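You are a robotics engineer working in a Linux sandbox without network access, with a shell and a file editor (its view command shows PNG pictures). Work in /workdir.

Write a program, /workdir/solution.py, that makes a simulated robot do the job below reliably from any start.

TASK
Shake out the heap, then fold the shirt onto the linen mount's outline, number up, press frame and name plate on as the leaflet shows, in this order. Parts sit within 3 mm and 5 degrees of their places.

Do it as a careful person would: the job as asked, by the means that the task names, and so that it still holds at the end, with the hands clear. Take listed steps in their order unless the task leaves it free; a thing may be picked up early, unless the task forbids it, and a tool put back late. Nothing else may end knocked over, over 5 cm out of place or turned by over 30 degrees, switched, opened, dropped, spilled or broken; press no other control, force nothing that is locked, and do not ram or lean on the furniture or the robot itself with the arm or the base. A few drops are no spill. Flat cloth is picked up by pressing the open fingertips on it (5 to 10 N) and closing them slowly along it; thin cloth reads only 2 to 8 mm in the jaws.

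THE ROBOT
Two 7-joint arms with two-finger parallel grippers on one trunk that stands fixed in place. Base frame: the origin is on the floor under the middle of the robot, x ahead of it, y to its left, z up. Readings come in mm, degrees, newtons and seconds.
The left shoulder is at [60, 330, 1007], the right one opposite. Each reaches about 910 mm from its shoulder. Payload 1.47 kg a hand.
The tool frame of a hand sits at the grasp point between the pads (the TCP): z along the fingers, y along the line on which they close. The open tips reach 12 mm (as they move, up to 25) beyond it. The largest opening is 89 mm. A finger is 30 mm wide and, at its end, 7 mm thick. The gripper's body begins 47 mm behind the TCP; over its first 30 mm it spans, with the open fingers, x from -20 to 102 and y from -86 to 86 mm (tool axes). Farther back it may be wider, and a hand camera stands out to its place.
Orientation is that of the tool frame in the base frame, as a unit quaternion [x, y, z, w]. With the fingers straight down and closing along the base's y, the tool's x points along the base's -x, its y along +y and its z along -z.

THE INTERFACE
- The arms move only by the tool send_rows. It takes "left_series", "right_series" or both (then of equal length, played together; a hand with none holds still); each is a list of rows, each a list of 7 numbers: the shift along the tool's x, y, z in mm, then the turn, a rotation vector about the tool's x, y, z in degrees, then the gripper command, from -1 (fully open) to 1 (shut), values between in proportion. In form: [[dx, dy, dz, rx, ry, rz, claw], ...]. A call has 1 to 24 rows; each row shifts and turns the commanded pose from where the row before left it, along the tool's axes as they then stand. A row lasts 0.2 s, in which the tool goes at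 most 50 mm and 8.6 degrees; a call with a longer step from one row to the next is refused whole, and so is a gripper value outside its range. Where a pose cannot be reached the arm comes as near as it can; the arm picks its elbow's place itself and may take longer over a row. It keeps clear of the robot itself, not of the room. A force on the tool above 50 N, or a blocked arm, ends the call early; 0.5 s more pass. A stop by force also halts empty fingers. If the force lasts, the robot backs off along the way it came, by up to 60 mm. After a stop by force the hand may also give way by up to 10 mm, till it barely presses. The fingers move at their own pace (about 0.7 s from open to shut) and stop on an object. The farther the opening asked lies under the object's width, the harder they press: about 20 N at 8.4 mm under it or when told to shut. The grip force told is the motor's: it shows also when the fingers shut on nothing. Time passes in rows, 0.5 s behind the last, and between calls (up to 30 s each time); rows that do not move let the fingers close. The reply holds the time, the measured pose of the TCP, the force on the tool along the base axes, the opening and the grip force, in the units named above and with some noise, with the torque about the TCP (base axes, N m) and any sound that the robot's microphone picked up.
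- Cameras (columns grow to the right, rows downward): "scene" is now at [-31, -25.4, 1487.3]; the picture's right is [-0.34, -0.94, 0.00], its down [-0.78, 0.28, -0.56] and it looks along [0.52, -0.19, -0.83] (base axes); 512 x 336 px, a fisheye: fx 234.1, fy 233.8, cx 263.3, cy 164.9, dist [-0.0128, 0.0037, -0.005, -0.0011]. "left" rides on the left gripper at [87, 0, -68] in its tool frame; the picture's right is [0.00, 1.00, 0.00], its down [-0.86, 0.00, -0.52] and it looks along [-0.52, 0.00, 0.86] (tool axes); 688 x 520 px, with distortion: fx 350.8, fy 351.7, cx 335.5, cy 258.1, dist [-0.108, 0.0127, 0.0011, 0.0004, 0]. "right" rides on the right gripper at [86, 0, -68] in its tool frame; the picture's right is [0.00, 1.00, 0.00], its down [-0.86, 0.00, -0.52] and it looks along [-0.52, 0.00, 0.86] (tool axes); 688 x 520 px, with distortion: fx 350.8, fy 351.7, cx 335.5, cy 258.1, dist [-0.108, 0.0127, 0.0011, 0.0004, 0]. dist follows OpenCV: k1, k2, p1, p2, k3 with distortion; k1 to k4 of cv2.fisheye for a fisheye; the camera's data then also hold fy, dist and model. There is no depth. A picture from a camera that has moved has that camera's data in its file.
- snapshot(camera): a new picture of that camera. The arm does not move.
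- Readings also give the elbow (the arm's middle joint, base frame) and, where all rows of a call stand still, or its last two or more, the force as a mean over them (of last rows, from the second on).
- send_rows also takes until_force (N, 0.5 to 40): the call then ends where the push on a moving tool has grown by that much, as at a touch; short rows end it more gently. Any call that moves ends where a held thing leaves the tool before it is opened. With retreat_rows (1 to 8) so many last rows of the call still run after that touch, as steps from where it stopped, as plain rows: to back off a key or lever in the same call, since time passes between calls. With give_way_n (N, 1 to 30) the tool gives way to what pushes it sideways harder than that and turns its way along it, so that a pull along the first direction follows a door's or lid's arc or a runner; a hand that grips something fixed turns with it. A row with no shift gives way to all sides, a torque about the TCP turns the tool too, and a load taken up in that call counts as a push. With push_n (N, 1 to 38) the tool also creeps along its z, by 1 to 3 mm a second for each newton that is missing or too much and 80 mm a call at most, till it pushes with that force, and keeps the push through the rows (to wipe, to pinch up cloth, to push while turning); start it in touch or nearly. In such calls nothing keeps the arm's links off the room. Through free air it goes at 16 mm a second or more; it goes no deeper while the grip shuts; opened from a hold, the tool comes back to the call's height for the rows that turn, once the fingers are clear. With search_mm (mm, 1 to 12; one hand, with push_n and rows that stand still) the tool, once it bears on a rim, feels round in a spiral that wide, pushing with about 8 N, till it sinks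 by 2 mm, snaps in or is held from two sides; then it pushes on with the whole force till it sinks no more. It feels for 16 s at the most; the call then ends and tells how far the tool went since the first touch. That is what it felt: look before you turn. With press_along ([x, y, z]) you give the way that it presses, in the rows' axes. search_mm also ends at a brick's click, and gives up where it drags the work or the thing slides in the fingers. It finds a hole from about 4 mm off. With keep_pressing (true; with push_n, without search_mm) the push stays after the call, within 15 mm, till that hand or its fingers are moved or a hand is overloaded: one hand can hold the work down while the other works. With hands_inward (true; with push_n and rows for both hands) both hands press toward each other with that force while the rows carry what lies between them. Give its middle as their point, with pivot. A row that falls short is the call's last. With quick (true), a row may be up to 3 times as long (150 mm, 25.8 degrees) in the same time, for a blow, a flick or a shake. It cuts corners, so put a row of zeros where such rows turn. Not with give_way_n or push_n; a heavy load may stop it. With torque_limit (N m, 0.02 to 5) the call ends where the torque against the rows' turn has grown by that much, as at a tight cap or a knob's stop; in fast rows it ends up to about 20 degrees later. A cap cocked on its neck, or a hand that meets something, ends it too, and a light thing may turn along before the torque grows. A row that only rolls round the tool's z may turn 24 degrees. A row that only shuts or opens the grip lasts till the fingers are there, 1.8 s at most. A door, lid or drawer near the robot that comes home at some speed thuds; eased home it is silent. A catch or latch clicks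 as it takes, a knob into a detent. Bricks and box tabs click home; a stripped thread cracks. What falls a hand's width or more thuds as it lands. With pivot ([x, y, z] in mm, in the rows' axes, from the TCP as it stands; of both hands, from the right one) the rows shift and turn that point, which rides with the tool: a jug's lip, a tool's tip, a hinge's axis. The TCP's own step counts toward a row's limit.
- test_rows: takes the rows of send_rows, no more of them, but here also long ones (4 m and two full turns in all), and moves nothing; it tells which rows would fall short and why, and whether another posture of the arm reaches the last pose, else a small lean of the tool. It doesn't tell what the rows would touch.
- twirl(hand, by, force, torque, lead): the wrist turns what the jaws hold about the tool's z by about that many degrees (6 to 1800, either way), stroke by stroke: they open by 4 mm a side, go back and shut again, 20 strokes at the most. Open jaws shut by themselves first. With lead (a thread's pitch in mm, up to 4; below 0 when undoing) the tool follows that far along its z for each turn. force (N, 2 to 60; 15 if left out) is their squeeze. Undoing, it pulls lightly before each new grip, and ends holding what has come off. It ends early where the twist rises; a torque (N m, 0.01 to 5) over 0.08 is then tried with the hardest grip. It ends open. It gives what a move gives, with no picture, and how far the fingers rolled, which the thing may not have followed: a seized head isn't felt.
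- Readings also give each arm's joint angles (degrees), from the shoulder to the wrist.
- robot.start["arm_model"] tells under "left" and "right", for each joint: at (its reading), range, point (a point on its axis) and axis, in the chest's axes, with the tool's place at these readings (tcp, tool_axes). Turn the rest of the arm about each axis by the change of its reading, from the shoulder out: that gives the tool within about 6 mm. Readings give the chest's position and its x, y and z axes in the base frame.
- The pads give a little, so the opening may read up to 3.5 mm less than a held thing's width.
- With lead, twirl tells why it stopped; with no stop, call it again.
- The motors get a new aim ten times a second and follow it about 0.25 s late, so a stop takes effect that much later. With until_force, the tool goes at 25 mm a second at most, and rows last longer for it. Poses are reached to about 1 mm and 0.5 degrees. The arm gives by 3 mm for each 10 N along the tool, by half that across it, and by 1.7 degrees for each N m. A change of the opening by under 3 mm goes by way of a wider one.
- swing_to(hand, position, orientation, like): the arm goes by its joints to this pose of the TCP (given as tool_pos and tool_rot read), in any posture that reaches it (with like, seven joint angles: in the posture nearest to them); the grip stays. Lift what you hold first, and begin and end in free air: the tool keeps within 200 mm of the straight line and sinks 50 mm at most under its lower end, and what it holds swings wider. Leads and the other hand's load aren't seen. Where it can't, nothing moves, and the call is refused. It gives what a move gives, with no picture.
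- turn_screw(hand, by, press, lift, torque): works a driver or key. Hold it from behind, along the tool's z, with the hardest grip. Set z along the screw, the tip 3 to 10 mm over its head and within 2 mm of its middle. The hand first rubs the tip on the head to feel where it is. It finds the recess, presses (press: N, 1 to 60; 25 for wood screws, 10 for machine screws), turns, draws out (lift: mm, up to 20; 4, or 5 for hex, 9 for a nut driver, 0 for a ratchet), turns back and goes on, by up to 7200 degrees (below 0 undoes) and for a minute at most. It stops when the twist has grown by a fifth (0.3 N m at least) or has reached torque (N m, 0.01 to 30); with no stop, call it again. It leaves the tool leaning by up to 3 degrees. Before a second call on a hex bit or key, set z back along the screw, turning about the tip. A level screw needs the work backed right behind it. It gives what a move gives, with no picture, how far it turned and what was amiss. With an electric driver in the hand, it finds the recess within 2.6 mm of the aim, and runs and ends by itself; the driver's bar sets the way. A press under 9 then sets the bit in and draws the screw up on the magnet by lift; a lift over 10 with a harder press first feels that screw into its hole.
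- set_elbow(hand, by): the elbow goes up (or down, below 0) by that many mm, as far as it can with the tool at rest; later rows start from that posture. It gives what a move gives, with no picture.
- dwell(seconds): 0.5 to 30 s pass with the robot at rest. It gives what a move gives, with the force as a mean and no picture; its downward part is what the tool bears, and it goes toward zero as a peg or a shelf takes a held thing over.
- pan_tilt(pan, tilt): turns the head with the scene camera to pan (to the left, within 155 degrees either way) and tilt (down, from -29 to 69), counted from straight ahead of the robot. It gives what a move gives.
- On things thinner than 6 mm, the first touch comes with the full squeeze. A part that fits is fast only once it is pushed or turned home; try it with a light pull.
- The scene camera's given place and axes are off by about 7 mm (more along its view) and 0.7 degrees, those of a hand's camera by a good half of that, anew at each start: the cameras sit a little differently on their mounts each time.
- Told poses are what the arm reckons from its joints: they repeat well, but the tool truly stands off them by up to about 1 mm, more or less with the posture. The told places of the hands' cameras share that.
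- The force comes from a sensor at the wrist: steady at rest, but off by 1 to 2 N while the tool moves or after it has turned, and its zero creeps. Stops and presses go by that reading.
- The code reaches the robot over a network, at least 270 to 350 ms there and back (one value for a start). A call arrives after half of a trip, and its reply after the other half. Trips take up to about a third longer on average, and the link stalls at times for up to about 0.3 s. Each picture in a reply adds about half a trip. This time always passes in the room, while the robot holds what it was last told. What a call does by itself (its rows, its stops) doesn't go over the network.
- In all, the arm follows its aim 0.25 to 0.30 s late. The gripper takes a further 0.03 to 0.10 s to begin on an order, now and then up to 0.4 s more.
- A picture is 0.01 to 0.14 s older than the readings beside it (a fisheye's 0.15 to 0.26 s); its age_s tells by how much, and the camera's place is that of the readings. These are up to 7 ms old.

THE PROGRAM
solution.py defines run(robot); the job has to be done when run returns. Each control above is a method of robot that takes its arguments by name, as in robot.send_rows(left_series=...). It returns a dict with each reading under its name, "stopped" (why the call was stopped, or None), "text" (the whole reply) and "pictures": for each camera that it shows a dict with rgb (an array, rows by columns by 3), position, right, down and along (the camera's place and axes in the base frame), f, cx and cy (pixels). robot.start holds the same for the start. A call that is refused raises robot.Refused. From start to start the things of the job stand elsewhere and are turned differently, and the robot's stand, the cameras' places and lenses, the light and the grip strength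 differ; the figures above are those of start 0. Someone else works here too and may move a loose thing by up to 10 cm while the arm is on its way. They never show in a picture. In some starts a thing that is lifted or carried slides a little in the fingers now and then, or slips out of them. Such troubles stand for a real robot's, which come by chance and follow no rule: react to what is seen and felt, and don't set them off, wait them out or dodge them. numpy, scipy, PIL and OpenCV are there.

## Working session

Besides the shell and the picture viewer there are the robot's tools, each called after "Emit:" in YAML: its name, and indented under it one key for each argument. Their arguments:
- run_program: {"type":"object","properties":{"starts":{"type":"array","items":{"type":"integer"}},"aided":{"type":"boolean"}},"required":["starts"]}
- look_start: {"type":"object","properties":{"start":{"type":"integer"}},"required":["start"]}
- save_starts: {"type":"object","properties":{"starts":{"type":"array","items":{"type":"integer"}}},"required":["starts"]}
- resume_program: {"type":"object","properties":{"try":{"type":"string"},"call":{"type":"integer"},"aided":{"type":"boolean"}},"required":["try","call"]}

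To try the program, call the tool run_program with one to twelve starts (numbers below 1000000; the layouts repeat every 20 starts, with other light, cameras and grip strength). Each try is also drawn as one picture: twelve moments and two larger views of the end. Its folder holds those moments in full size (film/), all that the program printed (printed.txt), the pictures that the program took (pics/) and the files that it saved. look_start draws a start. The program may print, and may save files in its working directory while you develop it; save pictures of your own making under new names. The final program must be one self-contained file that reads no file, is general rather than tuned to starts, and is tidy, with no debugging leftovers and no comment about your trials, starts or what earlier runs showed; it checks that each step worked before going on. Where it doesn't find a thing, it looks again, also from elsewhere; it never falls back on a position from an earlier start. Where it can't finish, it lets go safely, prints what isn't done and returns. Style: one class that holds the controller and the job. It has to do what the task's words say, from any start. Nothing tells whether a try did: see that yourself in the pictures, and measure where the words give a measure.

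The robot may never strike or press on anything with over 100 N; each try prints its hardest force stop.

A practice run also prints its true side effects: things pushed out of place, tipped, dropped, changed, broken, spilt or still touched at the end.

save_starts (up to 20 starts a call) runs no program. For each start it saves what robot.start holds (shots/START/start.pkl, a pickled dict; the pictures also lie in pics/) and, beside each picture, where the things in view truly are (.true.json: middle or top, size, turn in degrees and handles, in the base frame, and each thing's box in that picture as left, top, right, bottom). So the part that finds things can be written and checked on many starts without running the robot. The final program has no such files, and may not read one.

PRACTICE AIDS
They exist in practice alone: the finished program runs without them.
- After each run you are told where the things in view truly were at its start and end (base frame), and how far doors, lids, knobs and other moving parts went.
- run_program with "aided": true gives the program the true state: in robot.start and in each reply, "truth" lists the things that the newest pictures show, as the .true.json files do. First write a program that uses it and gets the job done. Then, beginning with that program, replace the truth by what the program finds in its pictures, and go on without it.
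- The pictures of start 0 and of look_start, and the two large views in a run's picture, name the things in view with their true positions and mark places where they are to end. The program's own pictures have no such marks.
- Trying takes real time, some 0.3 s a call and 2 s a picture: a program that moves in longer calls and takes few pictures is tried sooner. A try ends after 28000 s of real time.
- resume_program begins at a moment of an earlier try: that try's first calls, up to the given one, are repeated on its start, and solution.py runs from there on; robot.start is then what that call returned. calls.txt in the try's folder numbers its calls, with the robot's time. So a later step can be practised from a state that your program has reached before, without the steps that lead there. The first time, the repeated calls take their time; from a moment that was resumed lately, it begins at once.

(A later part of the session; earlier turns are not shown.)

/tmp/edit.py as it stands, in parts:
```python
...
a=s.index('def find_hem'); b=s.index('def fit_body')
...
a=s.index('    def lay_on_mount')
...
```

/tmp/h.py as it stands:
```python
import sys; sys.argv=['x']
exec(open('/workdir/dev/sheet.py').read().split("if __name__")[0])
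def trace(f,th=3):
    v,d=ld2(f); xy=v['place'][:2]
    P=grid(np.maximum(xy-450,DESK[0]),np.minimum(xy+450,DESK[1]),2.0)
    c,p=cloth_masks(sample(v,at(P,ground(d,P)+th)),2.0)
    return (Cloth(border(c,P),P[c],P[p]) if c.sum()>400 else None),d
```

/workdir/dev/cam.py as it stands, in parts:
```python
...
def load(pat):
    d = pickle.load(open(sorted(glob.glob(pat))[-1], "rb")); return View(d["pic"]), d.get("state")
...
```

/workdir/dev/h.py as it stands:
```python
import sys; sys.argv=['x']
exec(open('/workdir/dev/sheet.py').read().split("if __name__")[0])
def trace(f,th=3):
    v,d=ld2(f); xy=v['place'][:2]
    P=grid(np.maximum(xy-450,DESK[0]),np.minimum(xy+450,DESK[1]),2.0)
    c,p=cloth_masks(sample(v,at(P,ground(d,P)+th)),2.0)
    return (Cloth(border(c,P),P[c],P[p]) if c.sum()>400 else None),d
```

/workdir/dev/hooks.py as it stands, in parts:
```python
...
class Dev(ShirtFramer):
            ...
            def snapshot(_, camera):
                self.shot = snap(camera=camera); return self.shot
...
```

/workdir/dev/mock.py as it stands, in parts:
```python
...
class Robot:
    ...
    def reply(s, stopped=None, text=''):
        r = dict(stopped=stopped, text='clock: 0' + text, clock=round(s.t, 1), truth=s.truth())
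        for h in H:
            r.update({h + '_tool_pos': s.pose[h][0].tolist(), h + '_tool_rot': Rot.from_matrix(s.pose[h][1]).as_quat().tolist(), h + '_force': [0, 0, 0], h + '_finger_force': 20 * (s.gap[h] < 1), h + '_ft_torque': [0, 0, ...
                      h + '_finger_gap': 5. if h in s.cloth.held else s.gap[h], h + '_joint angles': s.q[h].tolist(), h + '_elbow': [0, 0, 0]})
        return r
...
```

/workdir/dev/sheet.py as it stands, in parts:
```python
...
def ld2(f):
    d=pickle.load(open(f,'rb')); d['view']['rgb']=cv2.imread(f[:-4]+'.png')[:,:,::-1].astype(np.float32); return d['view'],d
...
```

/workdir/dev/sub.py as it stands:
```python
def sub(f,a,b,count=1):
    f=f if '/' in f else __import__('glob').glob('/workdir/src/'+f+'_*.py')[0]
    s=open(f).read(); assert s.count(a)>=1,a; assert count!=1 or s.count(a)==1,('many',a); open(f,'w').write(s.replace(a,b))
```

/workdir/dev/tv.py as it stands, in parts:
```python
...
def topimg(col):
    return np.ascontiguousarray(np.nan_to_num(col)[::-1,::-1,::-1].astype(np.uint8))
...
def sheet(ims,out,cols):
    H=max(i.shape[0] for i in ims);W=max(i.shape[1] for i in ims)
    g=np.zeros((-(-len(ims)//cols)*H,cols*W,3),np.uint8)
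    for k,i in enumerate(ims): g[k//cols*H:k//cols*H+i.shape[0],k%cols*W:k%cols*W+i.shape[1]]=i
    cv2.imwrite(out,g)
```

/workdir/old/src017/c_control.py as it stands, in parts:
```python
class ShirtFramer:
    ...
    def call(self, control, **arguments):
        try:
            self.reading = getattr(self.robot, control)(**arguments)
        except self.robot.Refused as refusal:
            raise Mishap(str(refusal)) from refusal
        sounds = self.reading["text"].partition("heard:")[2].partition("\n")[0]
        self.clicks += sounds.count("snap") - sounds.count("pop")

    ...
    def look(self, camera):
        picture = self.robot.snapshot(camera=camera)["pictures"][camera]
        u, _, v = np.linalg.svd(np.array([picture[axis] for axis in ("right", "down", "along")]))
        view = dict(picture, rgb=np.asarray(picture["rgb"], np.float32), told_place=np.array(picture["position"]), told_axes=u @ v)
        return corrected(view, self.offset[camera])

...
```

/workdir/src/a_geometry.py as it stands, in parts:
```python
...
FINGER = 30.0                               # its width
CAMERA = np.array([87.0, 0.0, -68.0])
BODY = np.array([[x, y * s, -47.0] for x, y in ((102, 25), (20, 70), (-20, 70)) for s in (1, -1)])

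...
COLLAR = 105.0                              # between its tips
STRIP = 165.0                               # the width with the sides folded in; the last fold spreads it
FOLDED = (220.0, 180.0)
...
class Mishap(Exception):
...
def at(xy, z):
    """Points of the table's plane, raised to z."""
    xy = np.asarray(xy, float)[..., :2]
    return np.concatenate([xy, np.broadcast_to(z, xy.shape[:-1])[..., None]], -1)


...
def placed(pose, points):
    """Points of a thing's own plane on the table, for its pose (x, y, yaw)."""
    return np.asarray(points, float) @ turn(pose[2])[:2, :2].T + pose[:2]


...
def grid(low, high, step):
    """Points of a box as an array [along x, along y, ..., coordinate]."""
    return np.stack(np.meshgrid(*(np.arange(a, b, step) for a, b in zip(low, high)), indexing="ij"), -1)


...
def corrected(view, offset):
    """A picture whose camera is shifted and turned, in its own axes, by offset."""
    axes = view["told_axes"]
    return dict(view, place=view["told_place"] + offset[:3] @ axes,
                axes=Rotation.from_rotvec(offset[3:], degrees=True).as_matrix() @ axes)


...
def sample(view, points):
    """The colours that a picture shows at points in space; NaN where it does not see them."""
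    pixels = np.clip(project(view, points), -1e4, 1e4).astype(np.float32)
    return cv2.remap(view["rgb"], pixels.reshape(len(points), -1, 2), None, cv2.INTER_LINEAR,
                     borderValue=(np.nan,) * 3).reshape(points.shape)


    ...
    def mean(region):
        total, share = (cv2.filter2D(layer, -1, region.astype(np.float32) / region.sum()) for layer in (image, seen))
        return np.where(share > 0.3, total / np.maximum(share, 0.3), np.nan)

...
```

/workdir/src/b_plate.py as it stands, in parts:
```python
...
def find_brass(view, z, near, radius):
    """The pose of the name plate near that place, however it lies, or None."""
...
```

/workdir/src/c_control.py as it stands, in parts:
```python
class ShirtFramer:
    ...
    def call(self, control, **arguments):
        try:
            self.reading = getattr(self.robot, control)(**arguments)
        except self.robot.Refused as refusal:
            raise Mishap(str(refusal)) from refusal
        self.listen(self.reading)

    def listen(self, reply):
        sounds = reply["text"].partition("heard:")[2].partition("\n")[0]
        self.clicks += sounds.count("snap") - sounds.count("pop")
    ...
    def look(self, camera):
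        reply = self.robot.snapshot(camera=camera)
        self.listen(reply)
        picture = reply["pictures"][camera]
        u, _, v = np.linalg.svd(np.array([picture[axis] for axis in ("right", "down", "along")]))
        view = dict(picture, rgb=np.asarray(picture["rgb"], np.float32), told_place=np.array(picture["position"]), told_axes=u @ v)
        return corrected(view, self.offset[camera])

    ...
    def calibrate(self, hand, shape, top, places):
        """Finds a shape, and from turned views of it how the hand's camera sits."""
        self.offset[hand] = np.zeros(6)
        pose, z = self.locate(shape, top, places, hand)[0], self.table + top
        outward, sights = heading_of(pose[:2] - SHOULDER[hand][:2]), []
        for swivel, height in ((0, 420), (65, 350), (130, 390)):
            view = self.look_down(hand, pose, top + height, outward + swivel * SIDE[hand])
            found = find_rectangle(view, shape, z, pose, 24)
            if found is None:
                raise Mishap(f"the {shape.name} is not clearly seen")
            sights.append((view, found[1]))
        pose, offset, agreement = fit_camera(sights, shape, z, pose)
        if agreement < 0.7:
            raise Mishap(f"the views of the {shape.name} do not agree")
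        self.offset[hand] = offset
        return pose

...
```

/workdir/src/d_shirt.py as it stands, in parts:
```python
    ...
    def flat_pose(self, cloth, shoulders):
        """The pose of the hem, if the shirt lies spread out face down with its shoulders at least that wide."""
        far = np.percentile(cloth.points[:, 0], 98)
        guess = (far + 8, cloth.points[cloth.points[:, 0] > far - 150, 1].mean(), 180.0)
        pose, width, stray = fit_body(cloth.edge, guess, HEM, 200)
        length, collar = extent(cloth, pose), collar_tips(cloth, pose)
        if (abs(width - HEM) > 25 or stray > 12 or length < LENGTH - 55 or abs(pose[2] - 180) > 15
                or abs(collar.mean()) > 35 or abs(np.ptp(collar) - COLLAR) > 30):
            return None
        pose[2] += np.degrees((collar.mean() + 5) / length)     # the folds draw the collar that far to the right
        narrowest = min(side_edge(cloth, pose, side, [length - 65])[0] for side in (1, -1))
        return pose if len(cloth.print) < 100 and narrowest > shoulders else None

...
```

```bash
cd /workdir && grep -H ONMOUNT runs/018_start*/log.txt | sed 's/runs.018_//; s/.log.txt//' ; python3 dev/neck.py 018; python3 dev/widths.py 018 | cut -c1-200; cat dev/neck.py
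```

```text
start100:ONMOUNT sides [[7.0, 8.0], [-3.0, 16.0]] size 214 185 print [-9. -3.]
start100:ONMOUNT sides [[7.0, 4.0], [-5.0, 12.0]] size 213 182 print [-9. -3.]
start100:ONMOUNT sides [[7.0, 4.0], [-6.0, 8.0]] size 212 182 print [-9. -3.]
start100:ONMOUNT sides [[7.0, 4.0], [-6.0, 6.0]] size 212 182 print [-9. -4.]
start101:ONMOUNT sides [[-1.0, -2.0], [1.0, 10.0]] size 214 180 print [-7. 10.]
start101:ONMOUNT sides [[-1.0, -2.0], [1.0, 6.0]] size 215 180 print [-6. 10.]
start101:ONMOUNT sides [[-1.0, -2.0], [1.0, 6.0]] size 215 180 print [-6. 10.]
start102:ONMOUNT sides [[-2.0, 12.0], [0.0, 28.0]] size 218 193 print [-29.   1.]
start102:ONMOUNT sides [[-4.0, 6.0], [1.0, 16.0]] size 217 187 print [-29.   1.]
start102:ONMOUNT sides [[-4.0, 6.0], [1.0, 18.0]] size 216 182 print [-29.   0.]
start102:ONMOUNT sides [[-4.0, 6.0], [2.0, 10.0]] size 216 183 print [-29.  -0.]
start103:ONMOUNT sides [[-5.0, 10.0], [9.0, 4.0]] size 220 182 print [-2.  2.]
start103:ONMOUNT sides [[-7.0, 6.0], [9.0, 4.0]] size 219 180 print [-2.  3.]
start103:ONMOUNT sides [[-7.0, 6.0], [9.0, 4.0]] size 218 180 print [-2.  3.]
start105:ONMOUNT sides [[4.0, -4.0], [-10.0, 9.0]] size 211 174 print [-8.  7.]
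start105:ONMOUNT sides [[3.0, -4.0], [-10.0, 2.0]] size 210 173 print [-8.  6.]
start105:ONMOUNT sides [[-5.0, -8.0], [-2.0, 4.0]] size 209 160 print [-1. 12.]
start105:ONMOUNT sides [[-5.0, -8.0], [-1.0, 4.0]] size 209 160 print [-0. 12.]
start106:ONMOUNT sides [[-12.0, 26.0], [3.0, 4.0]] size 211 189 print [-20.  -4.]
start106:ONMOUNT sides [[-12.0, 12.0], [6.0, 4.0]] size 211 185 print [-19.  -2.]
start106:ONMOUNT sides [[-12.0, 10.0], [6.0, 4.0]] size 211 184 print [-19.  -2.]
start106:ONMOUNT sides [[-12.0, 10.0], [5.0, 4.0]] size 212 185 print [-19.  -3.]
start106:ONMOUNT sides [[-2.0, 4.0], [5.0, 2.0]] size 222 176 print [-24.  -4.]
start107:ONMOUNT sides [[-5.0, 12.0], [-3.0, 6.0]] size 208 180 print [-30.  -9.]
start107:ONMOUNT sides [[-5.0, 2.0], [-3.0, 6.0]] size 210 177 print [-30.  -9.]
start107:ONMOUNT sides [[-5.0, 2.0], [-3.0, 6.0]] size 210 177 print [-30.  -9.]
start113:ONMOUNT sides [[-13.0, 12.0], [13.0, 4.0]] size 215 177 print [-16.   4.]
start113:ONMOUNT sides [[-14.0, 4.0], [8.0, 4.0]] size 212 174 print [-16.   5.]
start113:ONMOUNT sides [[-13.0, 5.0], [11.0, 7.0]] size 216 170 print [-2. 25.]
start113:ONMOUNT sides [[-13.0, 5.0], [11.0, -1.0]] size 216 169 print [-2. 25.]
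start113:ONMOUNT sides [[-13.0, 4.0], [9.0, -0.0]] size 216 169 print [-2. 25.]
start113:ONMOUNT sides [[-13.0, 6.0], [9.0, -1.0]] size 215 169 print [-2. 25.]
start96:ONMOUNT sides [[-2.0, 12.0], [6.0, 10.0]] size 219 181 print [-2. -8.]
start96:ONMOUNT sides [[-2.0, 6.0], [6.0, 4.0]] size 219 179 print [-2. -7.]
start97:ONMOUNT sides [[-17.0, -8.0], [7.0, -4.0]] size 209 158 print [-12.  -8.]
start97:ONMOUNT sides [[-12.0, 6.0], [8.0, 2.0]] size 216 170 print [-16.  14.]
start97:ONMOUNT sides [[-12.0, 6.0], [8.0, 2.0]] size 216 170 print [-16.  14.]
start98:ONMOUNT sides [[3.0, 2.0], [1.0, 6.0]] size 218 174 print [ -6. -10.]
start98:ONMOUNT sides [[3.0, 0.0], [8.0, -14.0]] size 224 161 print [-30. -10.]
start99:ONMOUNT sides [[-5.0, 0.0], [0.0, 2.0]] size 211 171 print [-3.  6.]
start99:ONMOUNT sides [[-1.0, 14.0], [7.0, -3.0]] size 217 171 print [ -2. -16.]
start99:ONMOUNT sides [[-1.0, 8.0], [7.0, -3.0]] size 218 170 print [ -2. -15.]
start99:ONMOUNT sides [[-1.0, 4.0], [7.0, -3.0]] size 218 170 print [ -1. -15.]
start99:ONMOUNT sides [[-1.0, 4.0], [7.0, -2.0]] size 218 170 print [ -1. -15.]
100 [702.3  11.7 183.3]
   flat    neck [431.   3.] end 89/-84 hem [ 11. 149.] [  21. -150.] sleeves [ 370. -171.] [359. 196.] edges 157/-158 155/-154 147/-146 203/-184 126/-111
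   side    neck [430.   3.] end 86/-80 hem [  3. 144.] [14.  0.] sleeves [361.  18.] [357. 196.] edges 150/-79 152/-85 146/-87 202/-90 127/-89
   side    neck [428.   1.] end 83/-85 hem [ 8. 17.] [17.  9.] sleeves [362.   7.] [345. -28.] edges 84/-69 84/-81 85/-88 86/-94 88/-95
   packet  neck [415.   1.] end 78/-72 hem [457.  19.] [449.   1.] sleeves [352.   9.] [347. -28.] edges   88/-81 92/-94 84/-74
   mount   neck [90. -8.] edges near collar 107 -97 print [-9. -2.]
101 [697.8   8.1 182.2]
   flat    neck [422.   5.] end 94/-89 hem [  7. 152.] [  16. -138.] sleeves [ 323. -218.] [355. 187.] edges 156/-155 156/-151 151/-146 194/-219 161/-145
   side    neck [419.   1.] end 91/-83 hem [ -1. 148.] [ 18. -30.] sleeves [311.  37.] [352. 187.] edges 153/-92 154/-94 149/-93 196/-93 157/-85
   side    neck [417.  -0.] end 81/-84 hem [ 3. 24.] [ 15. -16.] sleeves [310.  26.] [342. -15.] edges 82/-79 81/-86 83/-88 83/-90 82/-86
   packet  neck [404.   0.] end 83/-74 hem [448.  12.] [437. -16.] sleeves [300.  29.] [347. -20.] edges   87/-90 87/-88 84/-82
   mount   neck [92.  8.] edges near collar 98 -86 print [-7. 10.]
102 [700.    5.8 179.3]
   flat    neck [421.   6.] end 103/-93 hem [  6. 140.] [   6. -146.] sleeves [ 310. -200.] [330. 156.] edges 159/-161 160/-160 155/-162 196/-186 166/-139
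   side    neck [418.   3.] end 103/-89 hem [ -2. 133.] [  4. -26.] sleeves [310.  27.] [327. 155.] edges 152/-78 157/-86 156/-91 195/-92 164/-91
   side    neck [416.   2.] end 81/-92 hem [ 8. 19.] [  6. -15.] sleeves [309.  16.] [328.   9.] edges 84/-69 85/-81 85/-91 82/-94 81/-94
   packet  neck [404.  -5.] end 86/-69 hem [445.  18.] [441. -16.] sleeves [299.  16.] [327.   8.] edges   88/-90 89/-99 87/-98
   mount   neck [96. -8.] edges near collar 118 -102 print [-29.   1.]
103 [709.8   6.1 180.9]
   flat    neck [434.   8.] end 107/-78 hem [ 14. 156.] [  26. -137.] sleeves [ 343. -198.] [336. 218.] edges 159/-157 155/-158 148/-158 226/-214 152/-126
   side    neck [432.   7.] end 107/-79 hem [ 10. 153.] [ 27. -31.] sleeves [334.  38.] [336. 218.] edges 156/-88 153/-91 147/-85 224/-86 152/-81
   side    neck [431.   6.] end 81/-82 hem [16. 10.] [ 26. -21.] sleeves [332.  25.] [325. -62.] edges 81/-80 81/-87 83/-88 84/-90 83/-85
   packet  neck [418.   4.] end 83/-71 hem [455.  10.] [440. -26.] sleeves [319.  26.] [317. -66.] edges   88/-92 87/-89 84/-82
   mount   neck [103.  -0.] edges near collar 92 -101 print [-2.  2.]
105 [703.7 -89.8 180.2]
   flat    neck [423.   5.] end 104/-96 hem [  7. 151.] [  16. -141.] sleeves [ 363. -186.] [309. 174.] edges 163/-161 157/-159 151/-159 190/-196 149/-152
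   side    neck [423.   5.] end 104/-75 hem [  1. 146.] [ 10. -26.] sleeves [356.  36.] [309. 174.] edges 154/-85 154/-86 149/-84 188/-82 147/-82
   side    neck [421.   3.] end 81/-78 hem [ 8. 18.] [  8. -16.] sleeves [351.  28.] [305. -11.] edges 84/-76 84/-83 84/-85 85/-83 83/-83
   packet  neck [406.   0.] end 80/-72 hem [440.  25.] [447.  -8.] sleeves [340.  29.] [300. -10.] edges   87/-89 86/-88 84/-82
   mount   neck [88.  3.] edges near collar 100 -86 print [-8.  7.]
105 [697.2 -95.8 183.2]
   flat    neck [424.   4.] end 104/-97 hem [ -3. 158.] [   7. -145.] sleeves [ 319. -187.] [329. 160.] edges 158/-160 160/-161 151/-162 188/-191 162/-143
   side    neck [423.   3.] end 101/-76 hem [ -8. 157.] [ 15. -11.] sleeves [317.   4.] [328. 159.] edges 154/-78 156/-84 152/-84 185/-84 162/-82
   side    neck [424.  19.] end 80/-62 hem [ 1. 38.] [17.  2.] sleeves [318.  14.] [321. -14.] edges 81/-67 82/-72 82/-73 80/-73 81/-70
   packet  neck [411.  16.] end 73/-63 hem [452.  28.] [431.  -0.] sleeves [307.  14.] [321. -13.] edges   87/-74 84/-74 82/-71
   mount   neck [97.  8.] edges near collar 94 -82 print [-0. 12.]
106 [700.7 -91.6 181.5]
   flat    neck [421.   4.] end 85/-84 hem [  5. 147.] [  21. -140.] sleeves [ 361. -177.] [356. 191.] edges 159/-158 154/-154 141/-149 198/-189 120/-127
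   side    neck [421.   5.] end 83/-80 hem [  3. 133.] [25. -6.] sleeves [362.   9.] [355. 191.] edges 149/-75 151/-83 140/-84 197/-87 120/-88
   side    neck [421.   4.] end 88/-85 hem [22. 25.] [25.  0.] sleeves [361. -10.] [337. -15.] edges 83/-70 90/-80 92/-86 91/-91 92/-94
   packet  neck [408.   0.] end 84/-72 hem [421.  25.] [410. -10.] sleeves [353. -12.] [336. -17.] edges   93/-82 94/-94 91/-97
   mount   neck [103. -13.] edges near collar 94 -116 print [-20.  -4.]
106 [713.2 -92.4 182.3]
   flat    neck [419.  10.] end 121/-88 hem [  6. 154.] [  14. -148.] sleeves [ 356. -203.] [353. 183.] edges 161/-157 156/-159 152/-157 205/-213 166/-160
   side    neck [418.   9.] end 118/-81 hem [  1. 143.] [ 5. -5.] sleeves [330.  34.] [349. 183.] edges 150/-77 150/-81 148/-83 204/-83 159/-83
   side    neck [416.  12.] end 85/-81 hem [ 3. 18.] [ 5. 11.] sleeves [331.   8.] [336.  -7.] edges 82/-62 82/-72 82/-79 82/-82 82/-83
   packet  neck [408.   8.] end 81/-60 hem [429.  11.] [424.   4.] sleeves [327.  13.] [346. -12.] edges   89/-77 89/-83 85/-83
   mount   neck [104.  -1.] edges near collar 93 -95 print [-24.  -4.]
107 [708.6 -98.4 179.3]
   flat    neck [423.   3.] end 101/-98 hem [ 17. 151.] [  18. -140.] sleeves [ 348. -207.] [343.  75.] edges 161/-158 155/-159 140/-158 154/-209 152/-149
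   side    neck [422.   3.] end 97/-82 hem [  5. 137.] [23. -7.] sleeves [336.  50.] [341.  73.] edges 150/-80 149/-83 138/-83 149/-83 146/-82
   side    neck [421.   3.] end 88/-83 hem [ 9. 23.] [23.  4.] sleeves [334.  56.] [332.  54.] edges 91/-72 95/-79 94/-81 90/-84 90/-83
   side    neck [421.   3.] end 88/-83 hem [12. 18.] [23.  5.] sleeves [334.  56.] [332.  54.] edges 88/-71 84/-80 85/-81 88/-82 89/-83
   packet  neck [410.  -6.] end 87/-69 hem [442.  27.] [426.  -2.] sleeves [330.  54.] [329.  52.] edges   94/-81 94/-88 90/-91
   mount   neck [ 95. -24.] edges near collar 95 -102 print [-30.  -9.]
113 [ 694.2 -100.2  180.9]
   flat    neck [411.  11.] end 105/-99 hem [  6. 157.] [  13. -134.] sleeves [ 346. -111.] [317. 204.] edges 163/-159 162/-156 157/-154 221/-170 171/-176
   side    neck [411.   7.] end 105/-81 hem [  6. 146.] [ 11. -31.] sleeves [349.  -4.] [316. 204.] edges 154/-88 158/-90 157/-89 217/-93 171/-94
   side    neck [412.  10.] end 98/-62 hem [  6. 146.] [ 11. -31.] sleeves [348.   3.] [316. 204.] edges 154/-88 158/-89 156/-88 217/-84 165/-79
   side    neck [412.  10.] end 82/-67 hem [10. 15.] [  8. -14.] sleeves [350.   2.] [319. -45.] edges 80/-78 80/-82 81/-85 77/-89 82/-83
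   packet  neck [401.   9.] end 80/-72 hem [406.  24.] [421. -14.] sleeves [337.   0.] [319. -41.] edges   84/-82 85/-89 86/-81
   mount   neck [108.  -6.] edges near collar 95 -101 print [-16.   4.]
113 [696.2 -98.7 180.4]
   flat    neck [403. -18.] end 89/-83 hem [  8. 135.] [  20. -108.] sleeves [ 327. -118.] [354. 103.] edges 158/-153 148/-154 133/-149 147/-147 148/-142
   side    neck [401. -22.] end 96/-72 hem [ -6. 123.] [  6. -44.] sleeves [314. -82.] [353. 102.] edges 146/-85 144/-84 129/-79 144/-87 146/-82
   side    neck [403. -18.] end 71/-67 hem [-3. 35.] [  1. -30.] sleeves [315. -77.] [351.  20.] edges 76/-74 86/-76 95/-75 86/-82 86/-78
   side    neck [403. -18.] end 66/-68 hem [-4. 29.] [  1. -30.] sleeves [314. -77.] [348.  19.] edges 77/-73 86/-76 89/-74 83/-81 82/-78
   packet  neck [399. -17.] end 77/-70 hem [392.  32.] [407. -32.] sleeves [314. -79.] [342.  17.] edges   90/-78 79/-78 81/-75
   mount   neck [120. -29.] edges near collar 97 -95 print [-2. 25.]
t96 [696.2 100.  178.9]
   flat    neck [424.   5.] end 94/-102 hem [ 11. 153.] [  12. -140.] sleeves [ 363. -205.] [355. 183.] edges 159/-159 156/-158 148/-158 194/-214 135/-156
   side    neck [424.   4.] end 93/-84 hem [ -2. 149.] [ 15. -26.] sleeves [348.  49.] [354. 183.] edges 153/-81 153/-84 147/-82 192/-84 134/-83
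   side    neck [422.   3.] end 77/-88 hem [ 5. 40.] [ 12. -10.] sleeves [348.  36.] [348. -27.] edges 82/-68 81/-76 81/-78 79/-86 78/-87
   packet  neck [407.  -4.] end 88/-63 hem [459.  31.] [449.   1.] sleeves [336.  41.] [350. -34.] edges   82/-79 87/-91 85/-87
   mount   neck [ 97. -19.] edges near collar 101 -102 print [-2. -8.]
t97 [681.2   6.3 178. ]
   flat    neck [394.   4.] end 98/-93 hem [ 20. 154.] [   1. -138.] sleeves [ 316. -168.] [309. 135.] edges 160/-159 155/-160 174/-181 187/-196 158/-161
   side    neck [391.  -8.] end 94/-76 hem [ 42. 140.] [ -6. -19.] sleeves [321.   5.] [309. 135.] edges 150/-79 149/-80 171/-80 182/-78 157/-78
   side    neck [390.   5.] end 81/-63 hem [53. 31.] [-13.  -5.] sleeves [318.  13.] [311.  27.] edges 77/-66 81/-71 80/-71 81/-68 81/-66
   packet  neck [380.   2.] end 77/-63 hem [350.   6.] [378.  -1.] sleeves [306.  12.] [307.  28.] edges   81/-71 80/-70 78/-69
   mount   neck [103. -13.] edges near collar 87 -81 print [-12.  -8.]
t97 [694.8   6.7 182.6]
   flat    neck [424.   7.] end 118/-89 hem [  1. 158.] [  12. -154.] sleeves [ 330. -187.] [363. 152.] edges 159/-159 157/-157 152/-156 190/-192 169/-128
   side    neck [421.   2.] end 116/-92 hem [ -3. 153.] [ 11. -12.] sleeves [324.  14.] [361. 151.] edges 153/-83 153/-92 149/-98 189/-102 169/-105
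   side    neck [421.   2.] end 111/-77 hem [ -3. 153.] [ 11. -14.] sleeves [321.  23.] [361. 151.] edges 153/-84 153/-92 149/-96 188/-95 168/-94
   side    neck [420.   2.] end 116/-79 hem [ -3. 153.] [ 13. -12.] sleeves [320.  21.] [361. 151.] edges 154/-83 154/-90 150/-88 189/-93 169/-96
   side    neck [420.   2.] end 111/-76 hem [ -3. 153.] [ 13. -12.] sleeves [327.  18.] [361. 151.] edges 153/-82 153/-90 150/-89 189/-91 167/-92
   side    neck [422.  22.] end 89/-64 hem [ 5. 43.] [17.  0.] sleeves [331.  32.] [358. -17.] edges 80/-67 84/-76 86/-76 85/-78 88/-77
   packet  neck [411.  21.] end 80/-66 hem [444.  42.] [435.  -3.] sleeves [323.  34.] [348. -16.] edges   90/-73 89/-81 89/-76
   mount   neck [111.  13.] edges near collar 92 -94 print [-16.  14.]
t98 [706.7  -0.9 181.8]
   flat    neck [431.   0.] end 85/-83 hem [ 14. 155.] [  27. -146.] sleeves [ 298. -178.] [363. 198.] edges 163/-154 157/-152 151/-151 209/-156 124/-125
   side    neck [428.  -7.] end 90/-73 hem [  8. 150.] [ 28. -16.] sleeves [282. -14.] [363. 198.] edges 153/-85 152/-87 150/-83 207/-76 125/-78
   side    neck [427. -11.] end 80/-79 hem [ 9. 13.] [24. -3.] sleeves [277. -42.] [350. -36.] edges 83/-75 87/-81 85/-83 85/-84 85/-84
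   packet  neck [415. -11.] end 82/-73 hem [453.   5.] [435.  -6.] sleeves [268. -39.] [347. -44.] edges   81/-87 90/-82 85/-76
   mount   neck [ 98. -16.] edges near collar 96 -92 print [ -6. -10.]
t98 [ 7.043e+02 -1.000e-01  1.812e+02]
   flat    neck [421.  -0.] end 105/-88 hem [  6. 155.] [   3. -156.] sleeves [ 326. -172.] [338. 150.] edges 156/-156 157/-159 153/-159 195/-179 160/-131
   side    neck [421.  -0.] end 103/-74 hem [ -1. 148.] [  7. -25.] sleeves [320. -13.] [337. 150.] edges 148/-82 155/-86 151/-85 191/-78 158/-74
   side    neck [420.   4.] end 79/-72 hem [ 4. 31.] [ 4. -7.] sleeves [314. -39.] [335.  20.] edges 85/-70 86/-77 83/-80 81/-76 80/-73
   packet  neck [409.   2.] end 85/-65 hem [447.  20.] [434.  -7.] sleeves [308. -37.] [335.  19.] edges   86/-79 86/-75 87/-73
   mount   neck [ 99. -16.] edges near collar 73 -91 print [-30. -10.]
t99 [695.5 -98.1 180.1]
   flat    neck [424.   3.] end 88/-79 hem [ 14. 153.] [  13. -133.] sleeves [ 345. -203.] [318. 138.] edges 158/-155 156/-154 150/-152 180/-213 144/-126
   side    neck [423.   2.] end 89/-71 hem [ -1. 156.] [ 16. -23.] sleeves [337.  35.] [318. 138.] edges 156/-80 156/-82 148/-82 178/-79 147/-75
   side    neck [421.   1.] end 79/-76 hem [ 7. 26.] [ 17. -15.] sleeves [338.  15.] [318.  24.] edges 77/-72 82/-80 81/-81 81/-83 79/-83
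   packet  neck [412.  -0.] end 82/-67 hem [448.  18.] [447. -11.] sleeves [336.  20.] [339.  27.] edges   81/-82 90/-87 87/-78
   mount   neck [94. -2.] edges near collar 92 -90 print [-3.  6.]
t99 [709.4 -93.9 182.4]
   flat    neck [411.   3.] end 111/-81 hem [ -1. 164.] [  -8. -140.] sleeves [ 336. -157.] [328. 168.] edges 157/-155 156/-159 157/-170 204/-181 166/-132
   side    neck [407.  -4.] end 109/-79 hem [ -8. 157.] [ -9. -30.] sleeves [328.  -8.] [328. 168.] edges 153/-80 152/-84 156/-84 201/-84 170/-83
   side    neck [408.   3.] end 74/-73 hem [-10.  29.] [-10. -16.] sleeves [326. -33.] [328. -12.] edges 84/-70 84/-76 82/-77 78/-78 78/-78
   packet  neck [397.   1.] end 86/-69 hem [442.  19.] [430.  -6.] sleeves [321. -33.] [334. -12.] edges   85/-80 87/-79 87/-75
   mount   neck [ 86. -27.] edges near collar 87 -104 print [ -2. -16.]
96 flat  len 439 [158 157 148 181 191 197 192 128] [159 159 159 207 212 220 210 154]
   strip len 434 [82 80 81 80 79 78 78 77] [69 76 78 83 85 86 86 89]
   packet    233 [83 86 89 90 90 93] [83 84 89 90 89 57] w 174.9
   MOUNT x -108.0 116.0 [ 76  80  90  99 100 101] [ 80  84  93 100 102  97] yaw -0.7 out 12.0
97 flat  len 405 [162 153 150 180 184 186 184 143] [158 159 161 186 195 202 184 146]
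   strip len 401 [70 80 81 81 82 81 80 81] [64 70 72 71 70 69 68 66]
   packet    204 [77 76 75 75 72 72] [79 77 76 75 71 65] w 149.4
   MOUNT x -93.0 117.0 [74 75 78 87 85 83] [76 77 77 81 81 81] yaw 0.9 out 7.0
97 flat  len 435 [157 158 152 174 185 197 195 154] [159 157 156 178 193 171 140 121]
   strip len 430 [80 84 86 85 86 85 87 88] [67 76 76 78 78 78 78 77]
   packet    220 [86 85 84 85 85 84] [77 85 85 86 80 71] w 167.8
   MOUNT x -98.0 118.0 [85 85 86 88 90 92] [74 79 82 90 94 94] yaw -1.9 out 8.0
98 flat  len 444 [160 157 152 199 207 211 136 115] [154 151 150 178 160 148 137 116]
   strip len 436 [84 87 84 85 84 85 86 85] [75 81 83 84 84 83 84 84]
   packet    229 [86 84 86 86 84 76] [90 86 86 88 82 82] w 170.9
   MOUNT x -113.0 110.0 [84 84 86 92 96 94] [84 86 86 90 92 85] yaw 0.2 out 6.0
98 flat  len 438 [155 157 156 190 194 196 188 145] [157 159 159 179 179 157 148 124]
   strip len 432 [85 86 83 82 81 81 80 80] [70 77 80 76 76 75 75 72]
   packet    224 [81 81 80 80 81 81] [84 81 81 80 80 74] w 160.9
   MOUNT x -113.0 118.0 [76 76 76 73 73 69] [86 83 86 91 91 88] yaw -2.7 out 8.0
99 flat  len 436 [158 157 151 190 183 175 170 124] [155 154 153 194 209 213 147 116]
   strip len 430 [77 82 81 81 81 81 79 79] [72 80 81 82 83 83 83 82]
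   packet    225 [84 87 88 86 86 83] [87 87 89 88 81 67] w 172.8
   MOUNT x -105.0 110.0 [79 82 86 90 91 92] [84 82 84 88 90 87] yaw -0.1 out 2.0
99 flat  len 422 [158 155 152 192 199 204 196 152] [155 158 161 197 193 178 156 118]
   strip len 418 [84 85 82 78 79 78 78 76] [69 75 77 78 79 78 78 78]
   packet    226 [83 84 85 84 83 81] [81 83 84 84 80 75] w 166.4
   MOUNT x -109.0 117.0 [78 76 80 82 86 87] [ 86  88  92 100 102 104] yaw -2.8 out 14.0
00 flat  len 443 [157 156 148 195 201 206 146 123] [157 153 144 178 184 185 182 106]
   strip len 437 [84 84 85 87 86 88 89 87] [69 81 88 90 93 95 95 94]
   packet    231 [90 91 92 93 90 80] [85 92 94 94 84 73] w 182.3
   MOUNT x -117.0 107.0 [ 93  95  96  99 105 107] [82 83 91 97 97 87] yaw -2.5 out 17.0
01 flat  len 437 [154 158 151 185 187 197 186 146] [155 151 173 207 221 197 166 130]
   strip len 430 [82 81 83 82 82 83 83 82] [79 86 88 90 91 89 87 85]
   packet    230 [90 86 87 86 85 81] [86 88 87 85 85 77] w 172.1
   MOUNT x -109.0 111.0 [91 91 95 98 98 98] [87 85 86 86 86 86] yaw 1.6 out 8.0
02 flat  len 432 [159 161 155 198 198 196 189 149] [161 160 163 203 202 171 149 127]
   strip len 428 [84 85 85 83 82 82 82 81] [68 81 91 94 94 94 94 93]
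   packet    224 [93 93 94 92 92 95] [87 93 94 92 92 65] w 184.1
   MOUNT x -108.0 110.0 [ 88  90 100 110 118 116] [ 89  90  94 100 102 102] yaw 2.3 out 28.0
03 flat  len 444 [159 155 149 196 226 209 173 140] [159 157 158 201 211 212 142 116]
   strip len 440 [82 81 83 82 84 84 83 83] [81 87 88 88 90 90 87 84]
   packet    227 [91 89 88 85 86 84] [91 89 88 87 85 74] w 174.8
   MOUNT x -105.0 119.0 [87 87 87 87 91 93] [ 87  89  95  99 101  99] yaw -2.3 out 11.0
05 flat  len 435 [163 157 151 177 192 186 159 137] [161 159 159 197 196 198 197 139]
   strip len 431 [84 84 84 83 83 85 85 82] [76 83 86 83 84 83 83 83]
   packet    226 [88 87 87 88 87 85] [88 86 87 87 84 70] w 172.0
   MOUNT x -114.0 100.0 [ 87  88  92  98 100  96] [82 82 82 86 84 80] yaw 1.6 out 10.0
05 flat  len 435 [159 160 153 190 189 188 182 149] [160 161 162 192 191 182 154 133]
   strip len 434 [82 82 82 81 80 81 80 81] [67 72 73 74 73 72 71 68]
   packet    222 [80 80 78 77 78 72] [81 79 79 78 75 69] w 156.0
   MOUNT x -105.0 108.0 [76 78 80 86 94 94] [80 77 78 82 82 82] yaw 1.0 out 4.0
06 flat  len 434 [159 154 141 185 193 200 174 113] [158 154 148 186 189 189 183 126]
   strip len 431 [83 90 92 90 91 93 92 91] [70 80 86 90 91 93 92 94]
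   packet    212 [90 90 94 94 93 88] [85 91 94 94 95 71] w 184.3
   MOUNT x -98.0 113.0 [86 86 88 90 94 94] [ 88  92 100 110 116 115] yaw -2.7 out 26.0
06 flat  len 428 [161 156 152 190 198 207 207 151] [157 159 157 202 209 214 205 148]
   strip len 424 [82 82 83 81 81 82 83 83] [62 72 79 80 81 82 84 83]
   packet    222 [83 86 86 86 84 82] [83 85 86 85 84 63] w 169.6
   MOUNT x -108.0 116.0 [80 83 87 91 93 91] [86 86 90 93 95 95] yaw 1.3 out 6.0
07 flat  len 435 [160 155 140 150 153 155 156 136] [158 158 158 197 203 212 162 134]
   strip len 431 [88 84 85 88 88 88 89 89] [71 80 81 84 82 82 83 83]
   packet    220 [87 90 91 92 90 90] [89 91 92 92 91 71] w 181.0
   MOUNT x -105.0 107.0 [90 86 87 90 94 94] [ 88  88  92  98 102 101] yaw -1.7 out 12.0
13 flat  len 419 [163 161 158 205 221 222 197 146] [159 156 154 165 169 170 176 166]
   strip len 418 [80 80 81 78 78 77 79 82] [78 82 85 86 90 89 87 80]
   packet    211 [86 86 85 85 85 79] [80 86 89 89 78 73] w 170.8
   MOUNT x -97.0 126.0 [83 85 87 90 93 95] [ 78  81  87  95 101 101] yaw -3.1 out 16.0
13 flat  len 413 [165 150 135 134 141 145 148 143] [153 154 151 157 147 147 146 133]
   strip len 409 [77 84 90 90 87 81 83 79] [73 76 76 76 78 83 76 78]
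   packet    211 [86 83 80 79 80 76] [83 82 85 77 75 70] w 160.7
   MOUNT x -97.0 121.0 [82 86 88 97 87 83] [78 82 82 94 92 78] yaw -1.6 out 11.0
"""neck.py run : where the collar and the edges are after each folding stage, about the hem's axis (left +)"""
import sys,re,ast,glob
run=sys.argv[1]; exec(open('/workdir/dev/h.py').read())
for f in sorted(glob.glob(f'/workdir/runs/{run}_start*/log.txt')):
    last=None; pose=None; D=f[:-7]
    for l in open(f):
        m=re.match(r' +pic (\S+)',l)
        if m: last=D+m.group(1)+'.pkl'
        t=l.strip(); tag=None
        if t.startswith('< shake_out'): pose=np.array(ast.literal_eval(re.findall(r'\[.*?\]',t)[-1])); tag='flat'; print(D[-4:-1],pose); k=0
        if t.startswith('< see_shirt') and 'tuck' in last: tag='side'
        if t.startswith('< see_packet'): k+=1; tag='packet' if k==1 else 'mount' if k==2 else None
        if tag:
            c,d=trace(last,{'flat':3,'side':7}.get(tag,12)); S=shirt(d)
            if tag=='mount':
                q=local(d['mount'],S[:,:2]); e=local(d['mount'],c.edge); sel=(e[:,0]>30)&(e[:,0]<80)
                print(f'   {tag:7s} neck {q[4].round()} edges near collar {e[sel,1].max():.0f} {e[sel,1].min():.0f} print {local(d["mount"],c.print).mean(0).round()}'); continue
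            q=local(pose,S[:,:2])*(1,-1); e=local(pose,c.edge)*(1,-1); L=e[:,0].max()
            ed=lambda x:(f'{e[abs(e[:,0]-x)<10,1].max():.0f}/{e[abs(e[:,0]-x)<10,1].min():.0f}' if (abs(e[:,0]-x)<10).any() else '')
            top=e[e[:,0]>L-25,1]
            print(f'   {tag:7s} neck {q[4].round()} end {top.max():.0f}/{top.min():.0f} hem {q[0].round()} {q[1].round()} sleeves {q[2].round()} {q[3].round()} edges',*[ed(x) for x in (30,130,230,330,L-50)])
```

```bash
cd /workdir && cat > /tmp/om.py <<'E'
import glob,re,sys
run=sys.argv[1]
exec(open('/workdir/dev/h.py').read())
ims=[]
for f in sorted(glob.glob(f'/workdir/runs/{run}_start*/log.txt')):
    D=f[:-7]; last=None; pend=None
    for l in open(f):
        m=re.match(r' +pic (\S+)',l)
        if m: last=D+m.group(1)+'.pkl'
        if l.startswith('ONMOUNT'): pend=last
        if pend and (l.startswith('AGAIN') or l.startswith('RESULT')):
            v,d=ld2(pend); q=grid((-150,-130),(150,130),0.9); P=placed(d['mount'],q)
            im=topimg(sample(v,at(P,740+27+12)))
            cv2.rectangle(im,pix(q,(110,90),0.9),pix(q,(-110,-90),0.9),(0,255,255),1)
            cv2.putText(im,D[-4:-1],(2,14),0,0.5,(255,255,255)); ims.append(im); pend=None
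sheet(ims,'/tmp/a.png',6)
E
python3 /tmp/om.py 018
```

```text
(no output)
```

View /tmp/a.png

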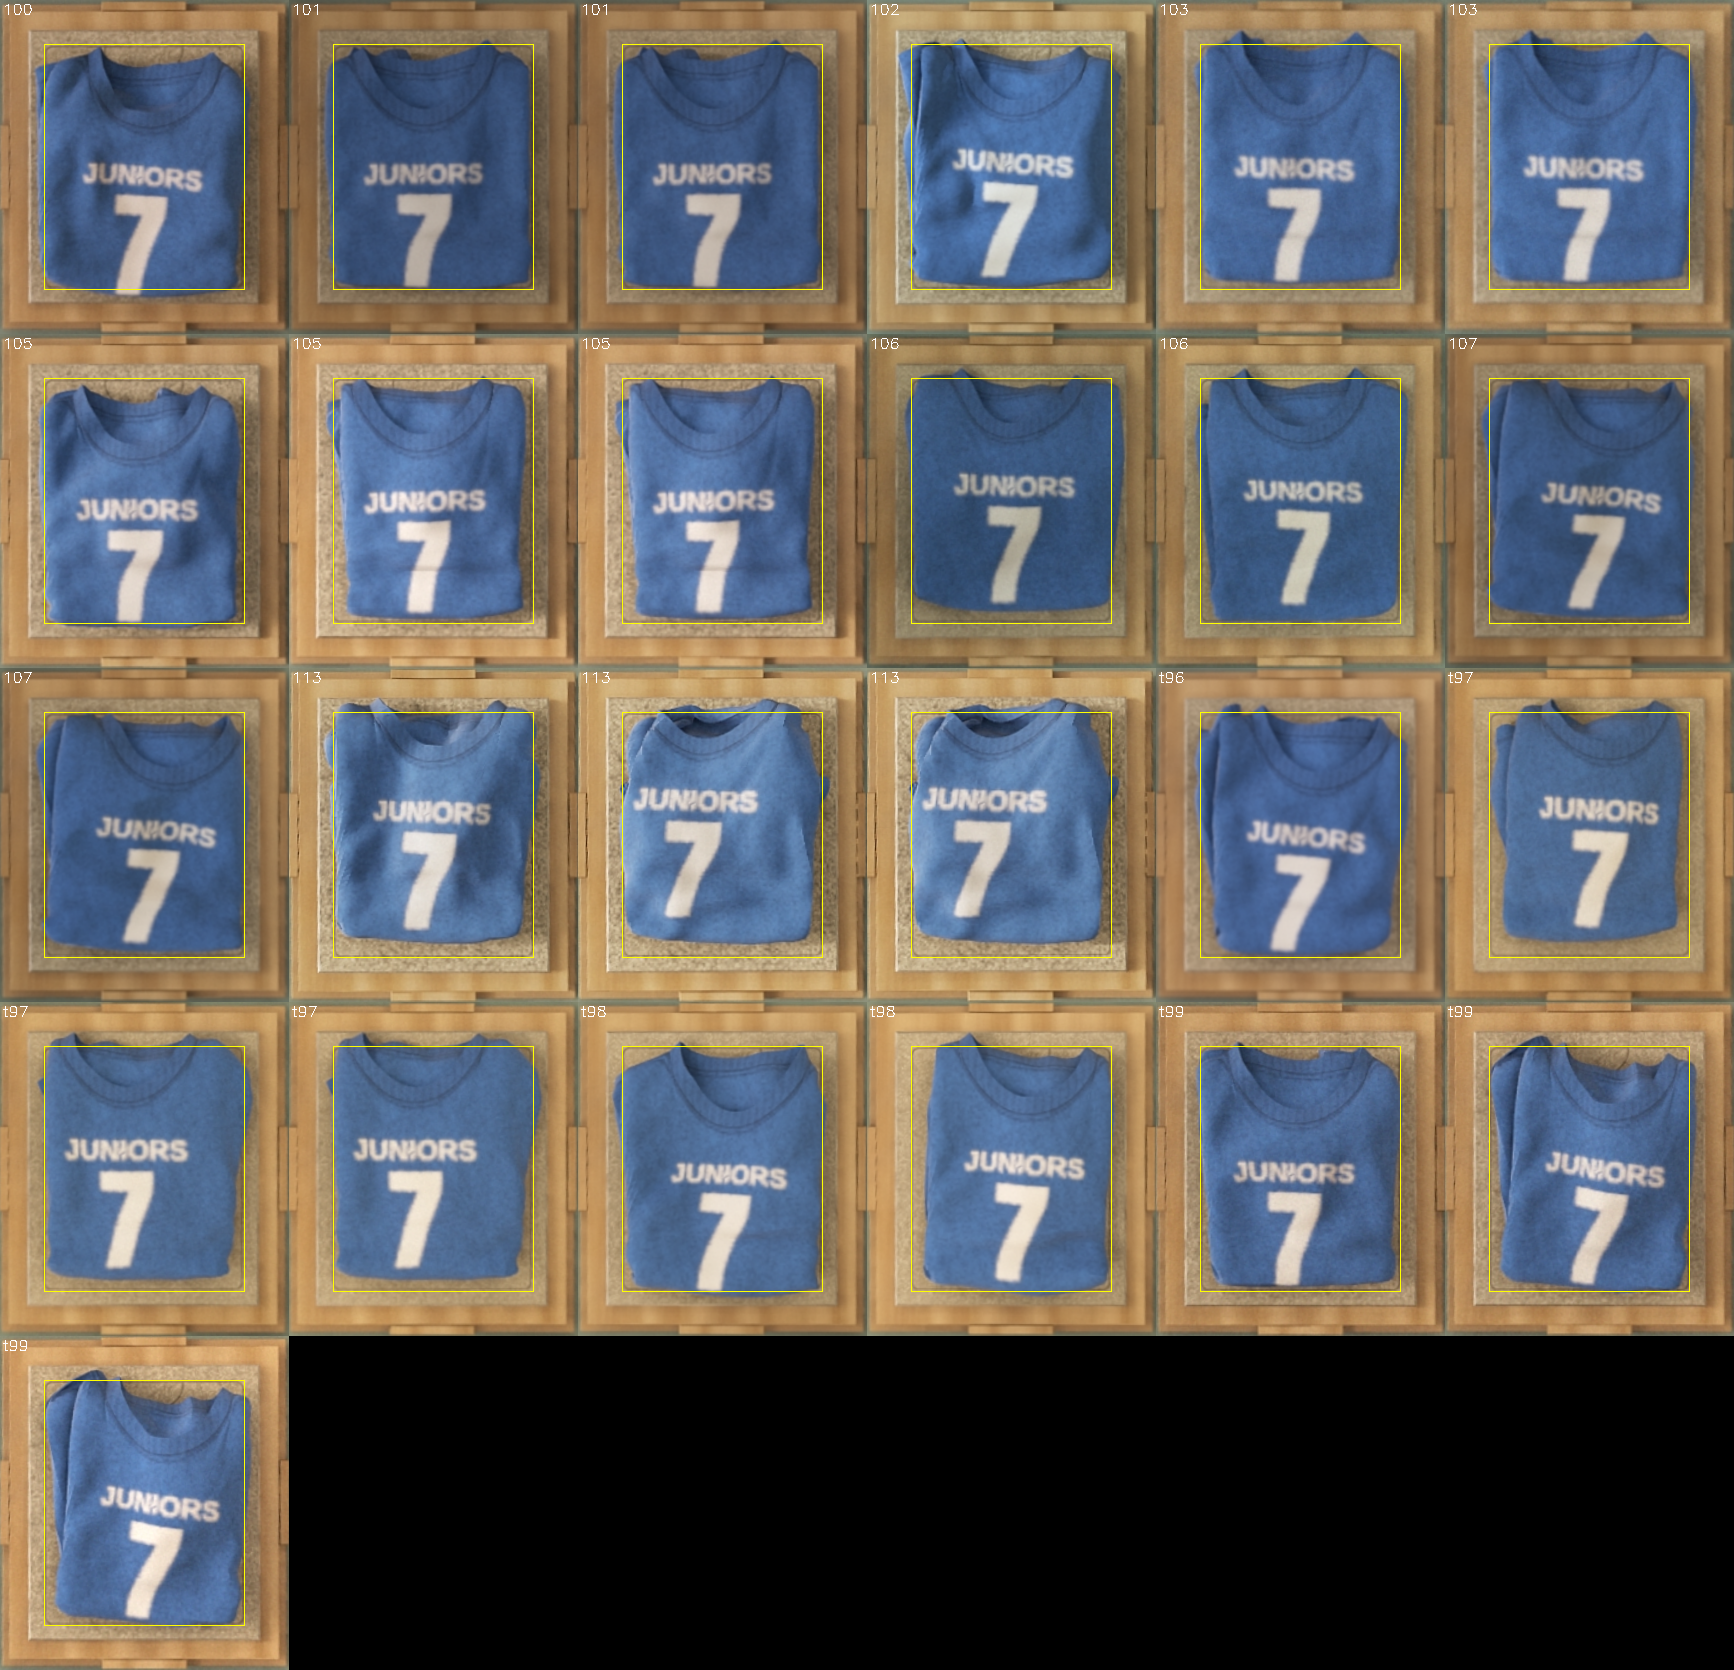

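```bash
cd /workdir && cat dev/sub.py && cat >> src/a_geometry.py <<'E'


def centred_on_fingers(views, offset, far):
    """A hand camera's offset that also holds close by, where the fingers have to show as each other's mirror image.

    The fingers' edges are those that all views share. What is seen at the distance far stays in its place.
    """
    tips = at(grid((16, -70), (34, 70.1), 0.25)[..., ::-1], TIPS_AWAY)
    shades = [sample(corrected(view, offset), view["told_place"] + tips @ view["told_axes"]).sum(-1) for view in views]
    edges = np.sqrt(np.min([ndimage.gaussian_gradient_magnitude(np.log(shade + 30), 2) for shade in shades], 0))
    aside = max(range(-32, 33), key=lambda shift: np.vdot(edges, np.roll(edges[:, ::-1], shift, 1))) / 8
    return offset - aside / (far - TIPS_AWAY) * np.array([far, 0, 0, 0, np.degrees(1), 0])
E
python3 - <<'E'
exec(open('/workdir/dev/sub.py').read())
sub('a','''CAMERA = np.array([87.0, 0.0, -68.0])
''','''CAMERA = np.array([87.0, 0.0, -68.0])       # in the tool's axes
TIPS_AWAY = 103.0                           # the open fingertips from that camera, along its view
''')
sub('a','STRIP = 165.0 ','STRIP = 167.0 ')
sub('c','''        self.offset[hand] = offset
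''','''        self.offset[hand] = centred_on_fingers([view for view, _ in sights], offset, 390)
''')
sub('c','''        self.listen(self.reading)

    def listen(self, reply):
        sounds = reply["text"]''','''        sounds = self.reading["text"]''')
sub('c','''        reply = self.robot.snapshot(camera=camera)
        self.listen(reply)
        picture = reply["pictures"][camera]
''','''        picture = self.robot.snapshot(camera=camera)["pictures"][camera]
''')
sub('d','(collar.mean() + 5) / length)     # the folds draw','(collar.mean() + 10) / length)    # the folds draw')
E
cat > /tmp/fk2.py <<'E'
import glob,pickle,re,numpy as np
exec(open('/workdir/dev/h.py').read()); exec(open('/workdir/src/b_plate.py').read())
E=[];L=[]
for d in sorted(glob.glob('/workdir/runs/01[3-8]_start*')):
    for h in 'lr':
        fs=sorted(glob.glob(d+f'/p*_calibrate_{h}.pkl'))[-3:]
        if len(fs)<3: continue
        off=pickle.load(open(sorted(glob.glob(d+'/p*.pkl'))[-1],'rb'))['offset']['left' if h=='l' else 'right']
        views=[ld2(f)[0] for f in fs]
        new=centred_on_fingers(views,off,390); again=centred_on_fingers(views,new,390)
        L.append((h=='r',(off-new)[0]*287/390,(new-again)[0]))
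        for f in sorted(glob.glob(d+f'/p*_see_plate_{h}.pkl')):
            v,dd=ld2(f)
            t=[t for t in dd['truth'] or [] if t['name']=='name plate']
            if not t or abs(t[0]['tilt'])>3: continue
            t=t[0]; e=[]
            for o in (off,new):
                p=find_brass(corrected(v,o),t['foot_top_z'][1]-1,t['centre'],20)
                if p is not None: e.append(float(at(p[:2]-t['centre'][:2],0)@v['axes'][0]))
            if len(e)==2: E.append(e)
E=np.array(E);L=np.array(L); print(E.std(0),np.abs(E).max(0),np.percentile(np.abs(E),90,axis=0))
for k in (0,1): print(k,np.sort(L[L[:,0]==k,1]).round(1), np.abs(L[L[:,0]==k,2]).max())
E
python3 /tmp/fk2.py
```

```text
def sub(f,a,b,count=1):
    f=f if '/' in f else __import__('glob').glob('/workdir/src/'+f+'_*.py')[0]
    s=open(f).read(); assert s.count(a)>=1,a; assert count!=1 or s.count(a)==1,('many',a); open(f,'w').write(s.replace(a,b))
[1.70600092 1.15732181] [4.97966574 2.93136092] [2.89827225 1.86741483]
0 [-3.  -3.  -2.9 -2.  -1.9 -1.8 -1.8 -1.6 -1.6 -1.6 -1.6 -1.6 -1.4 -1.4
 -1.4 -1.2 -1.  -1.  -0.9 -0.9 -0.9 -0.9 -0.8 -0.8 -0.6 -0.6 -0.6 -0.5
 -0.5 -0.5 -0.5 -0.5 -0.4 -0.4 -0.4 -0.4 -0.4 -0.2 -0.2 -0.2 -0.2 -0.2
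 -0.2 -0.2 -0.1 -0.1 -0.1  0.   0.   0.1  0.1  0.1  0.1  0.2  0.4  0.4
  0.5  0.5  0.5  0.5  0.6  0.6  0.8  0.8  0.8  0.9  0.9  1.2  1.2  1.5
  1.6  2.6] 3.397212543554007
1 [-2.8 -2.2 -2.1 -2.1 -2.  -2.  -1.8 -1.8 -1.8 -1.6 -1.5 -1.5 -1.4 -1.4
 -1.2 -1.2 -1.1 -1.  -1.  -0.9 -0.8 -0.8 -0.6 -0.5 -0.5 -0.5 -0.5 -0.5
 -0.4 -0.4 -0.4 -0.4 -0.4 -0.2 -0.2 -0.2 -0.1 -0.1 -0.1  0.   0.   0.
  0.   0.   0.1  0.1  0.1  0.1  0.1  0.1  0.1  0.2  0.2  0.2  0.2  0.4
  0.4  0.4  0.4  0.4  0.5  0.5  0.5  0.5  0.5  0.6  0.8  0.9  1.2  1.5
  1.6  2.1] 0.3397212543554007
```

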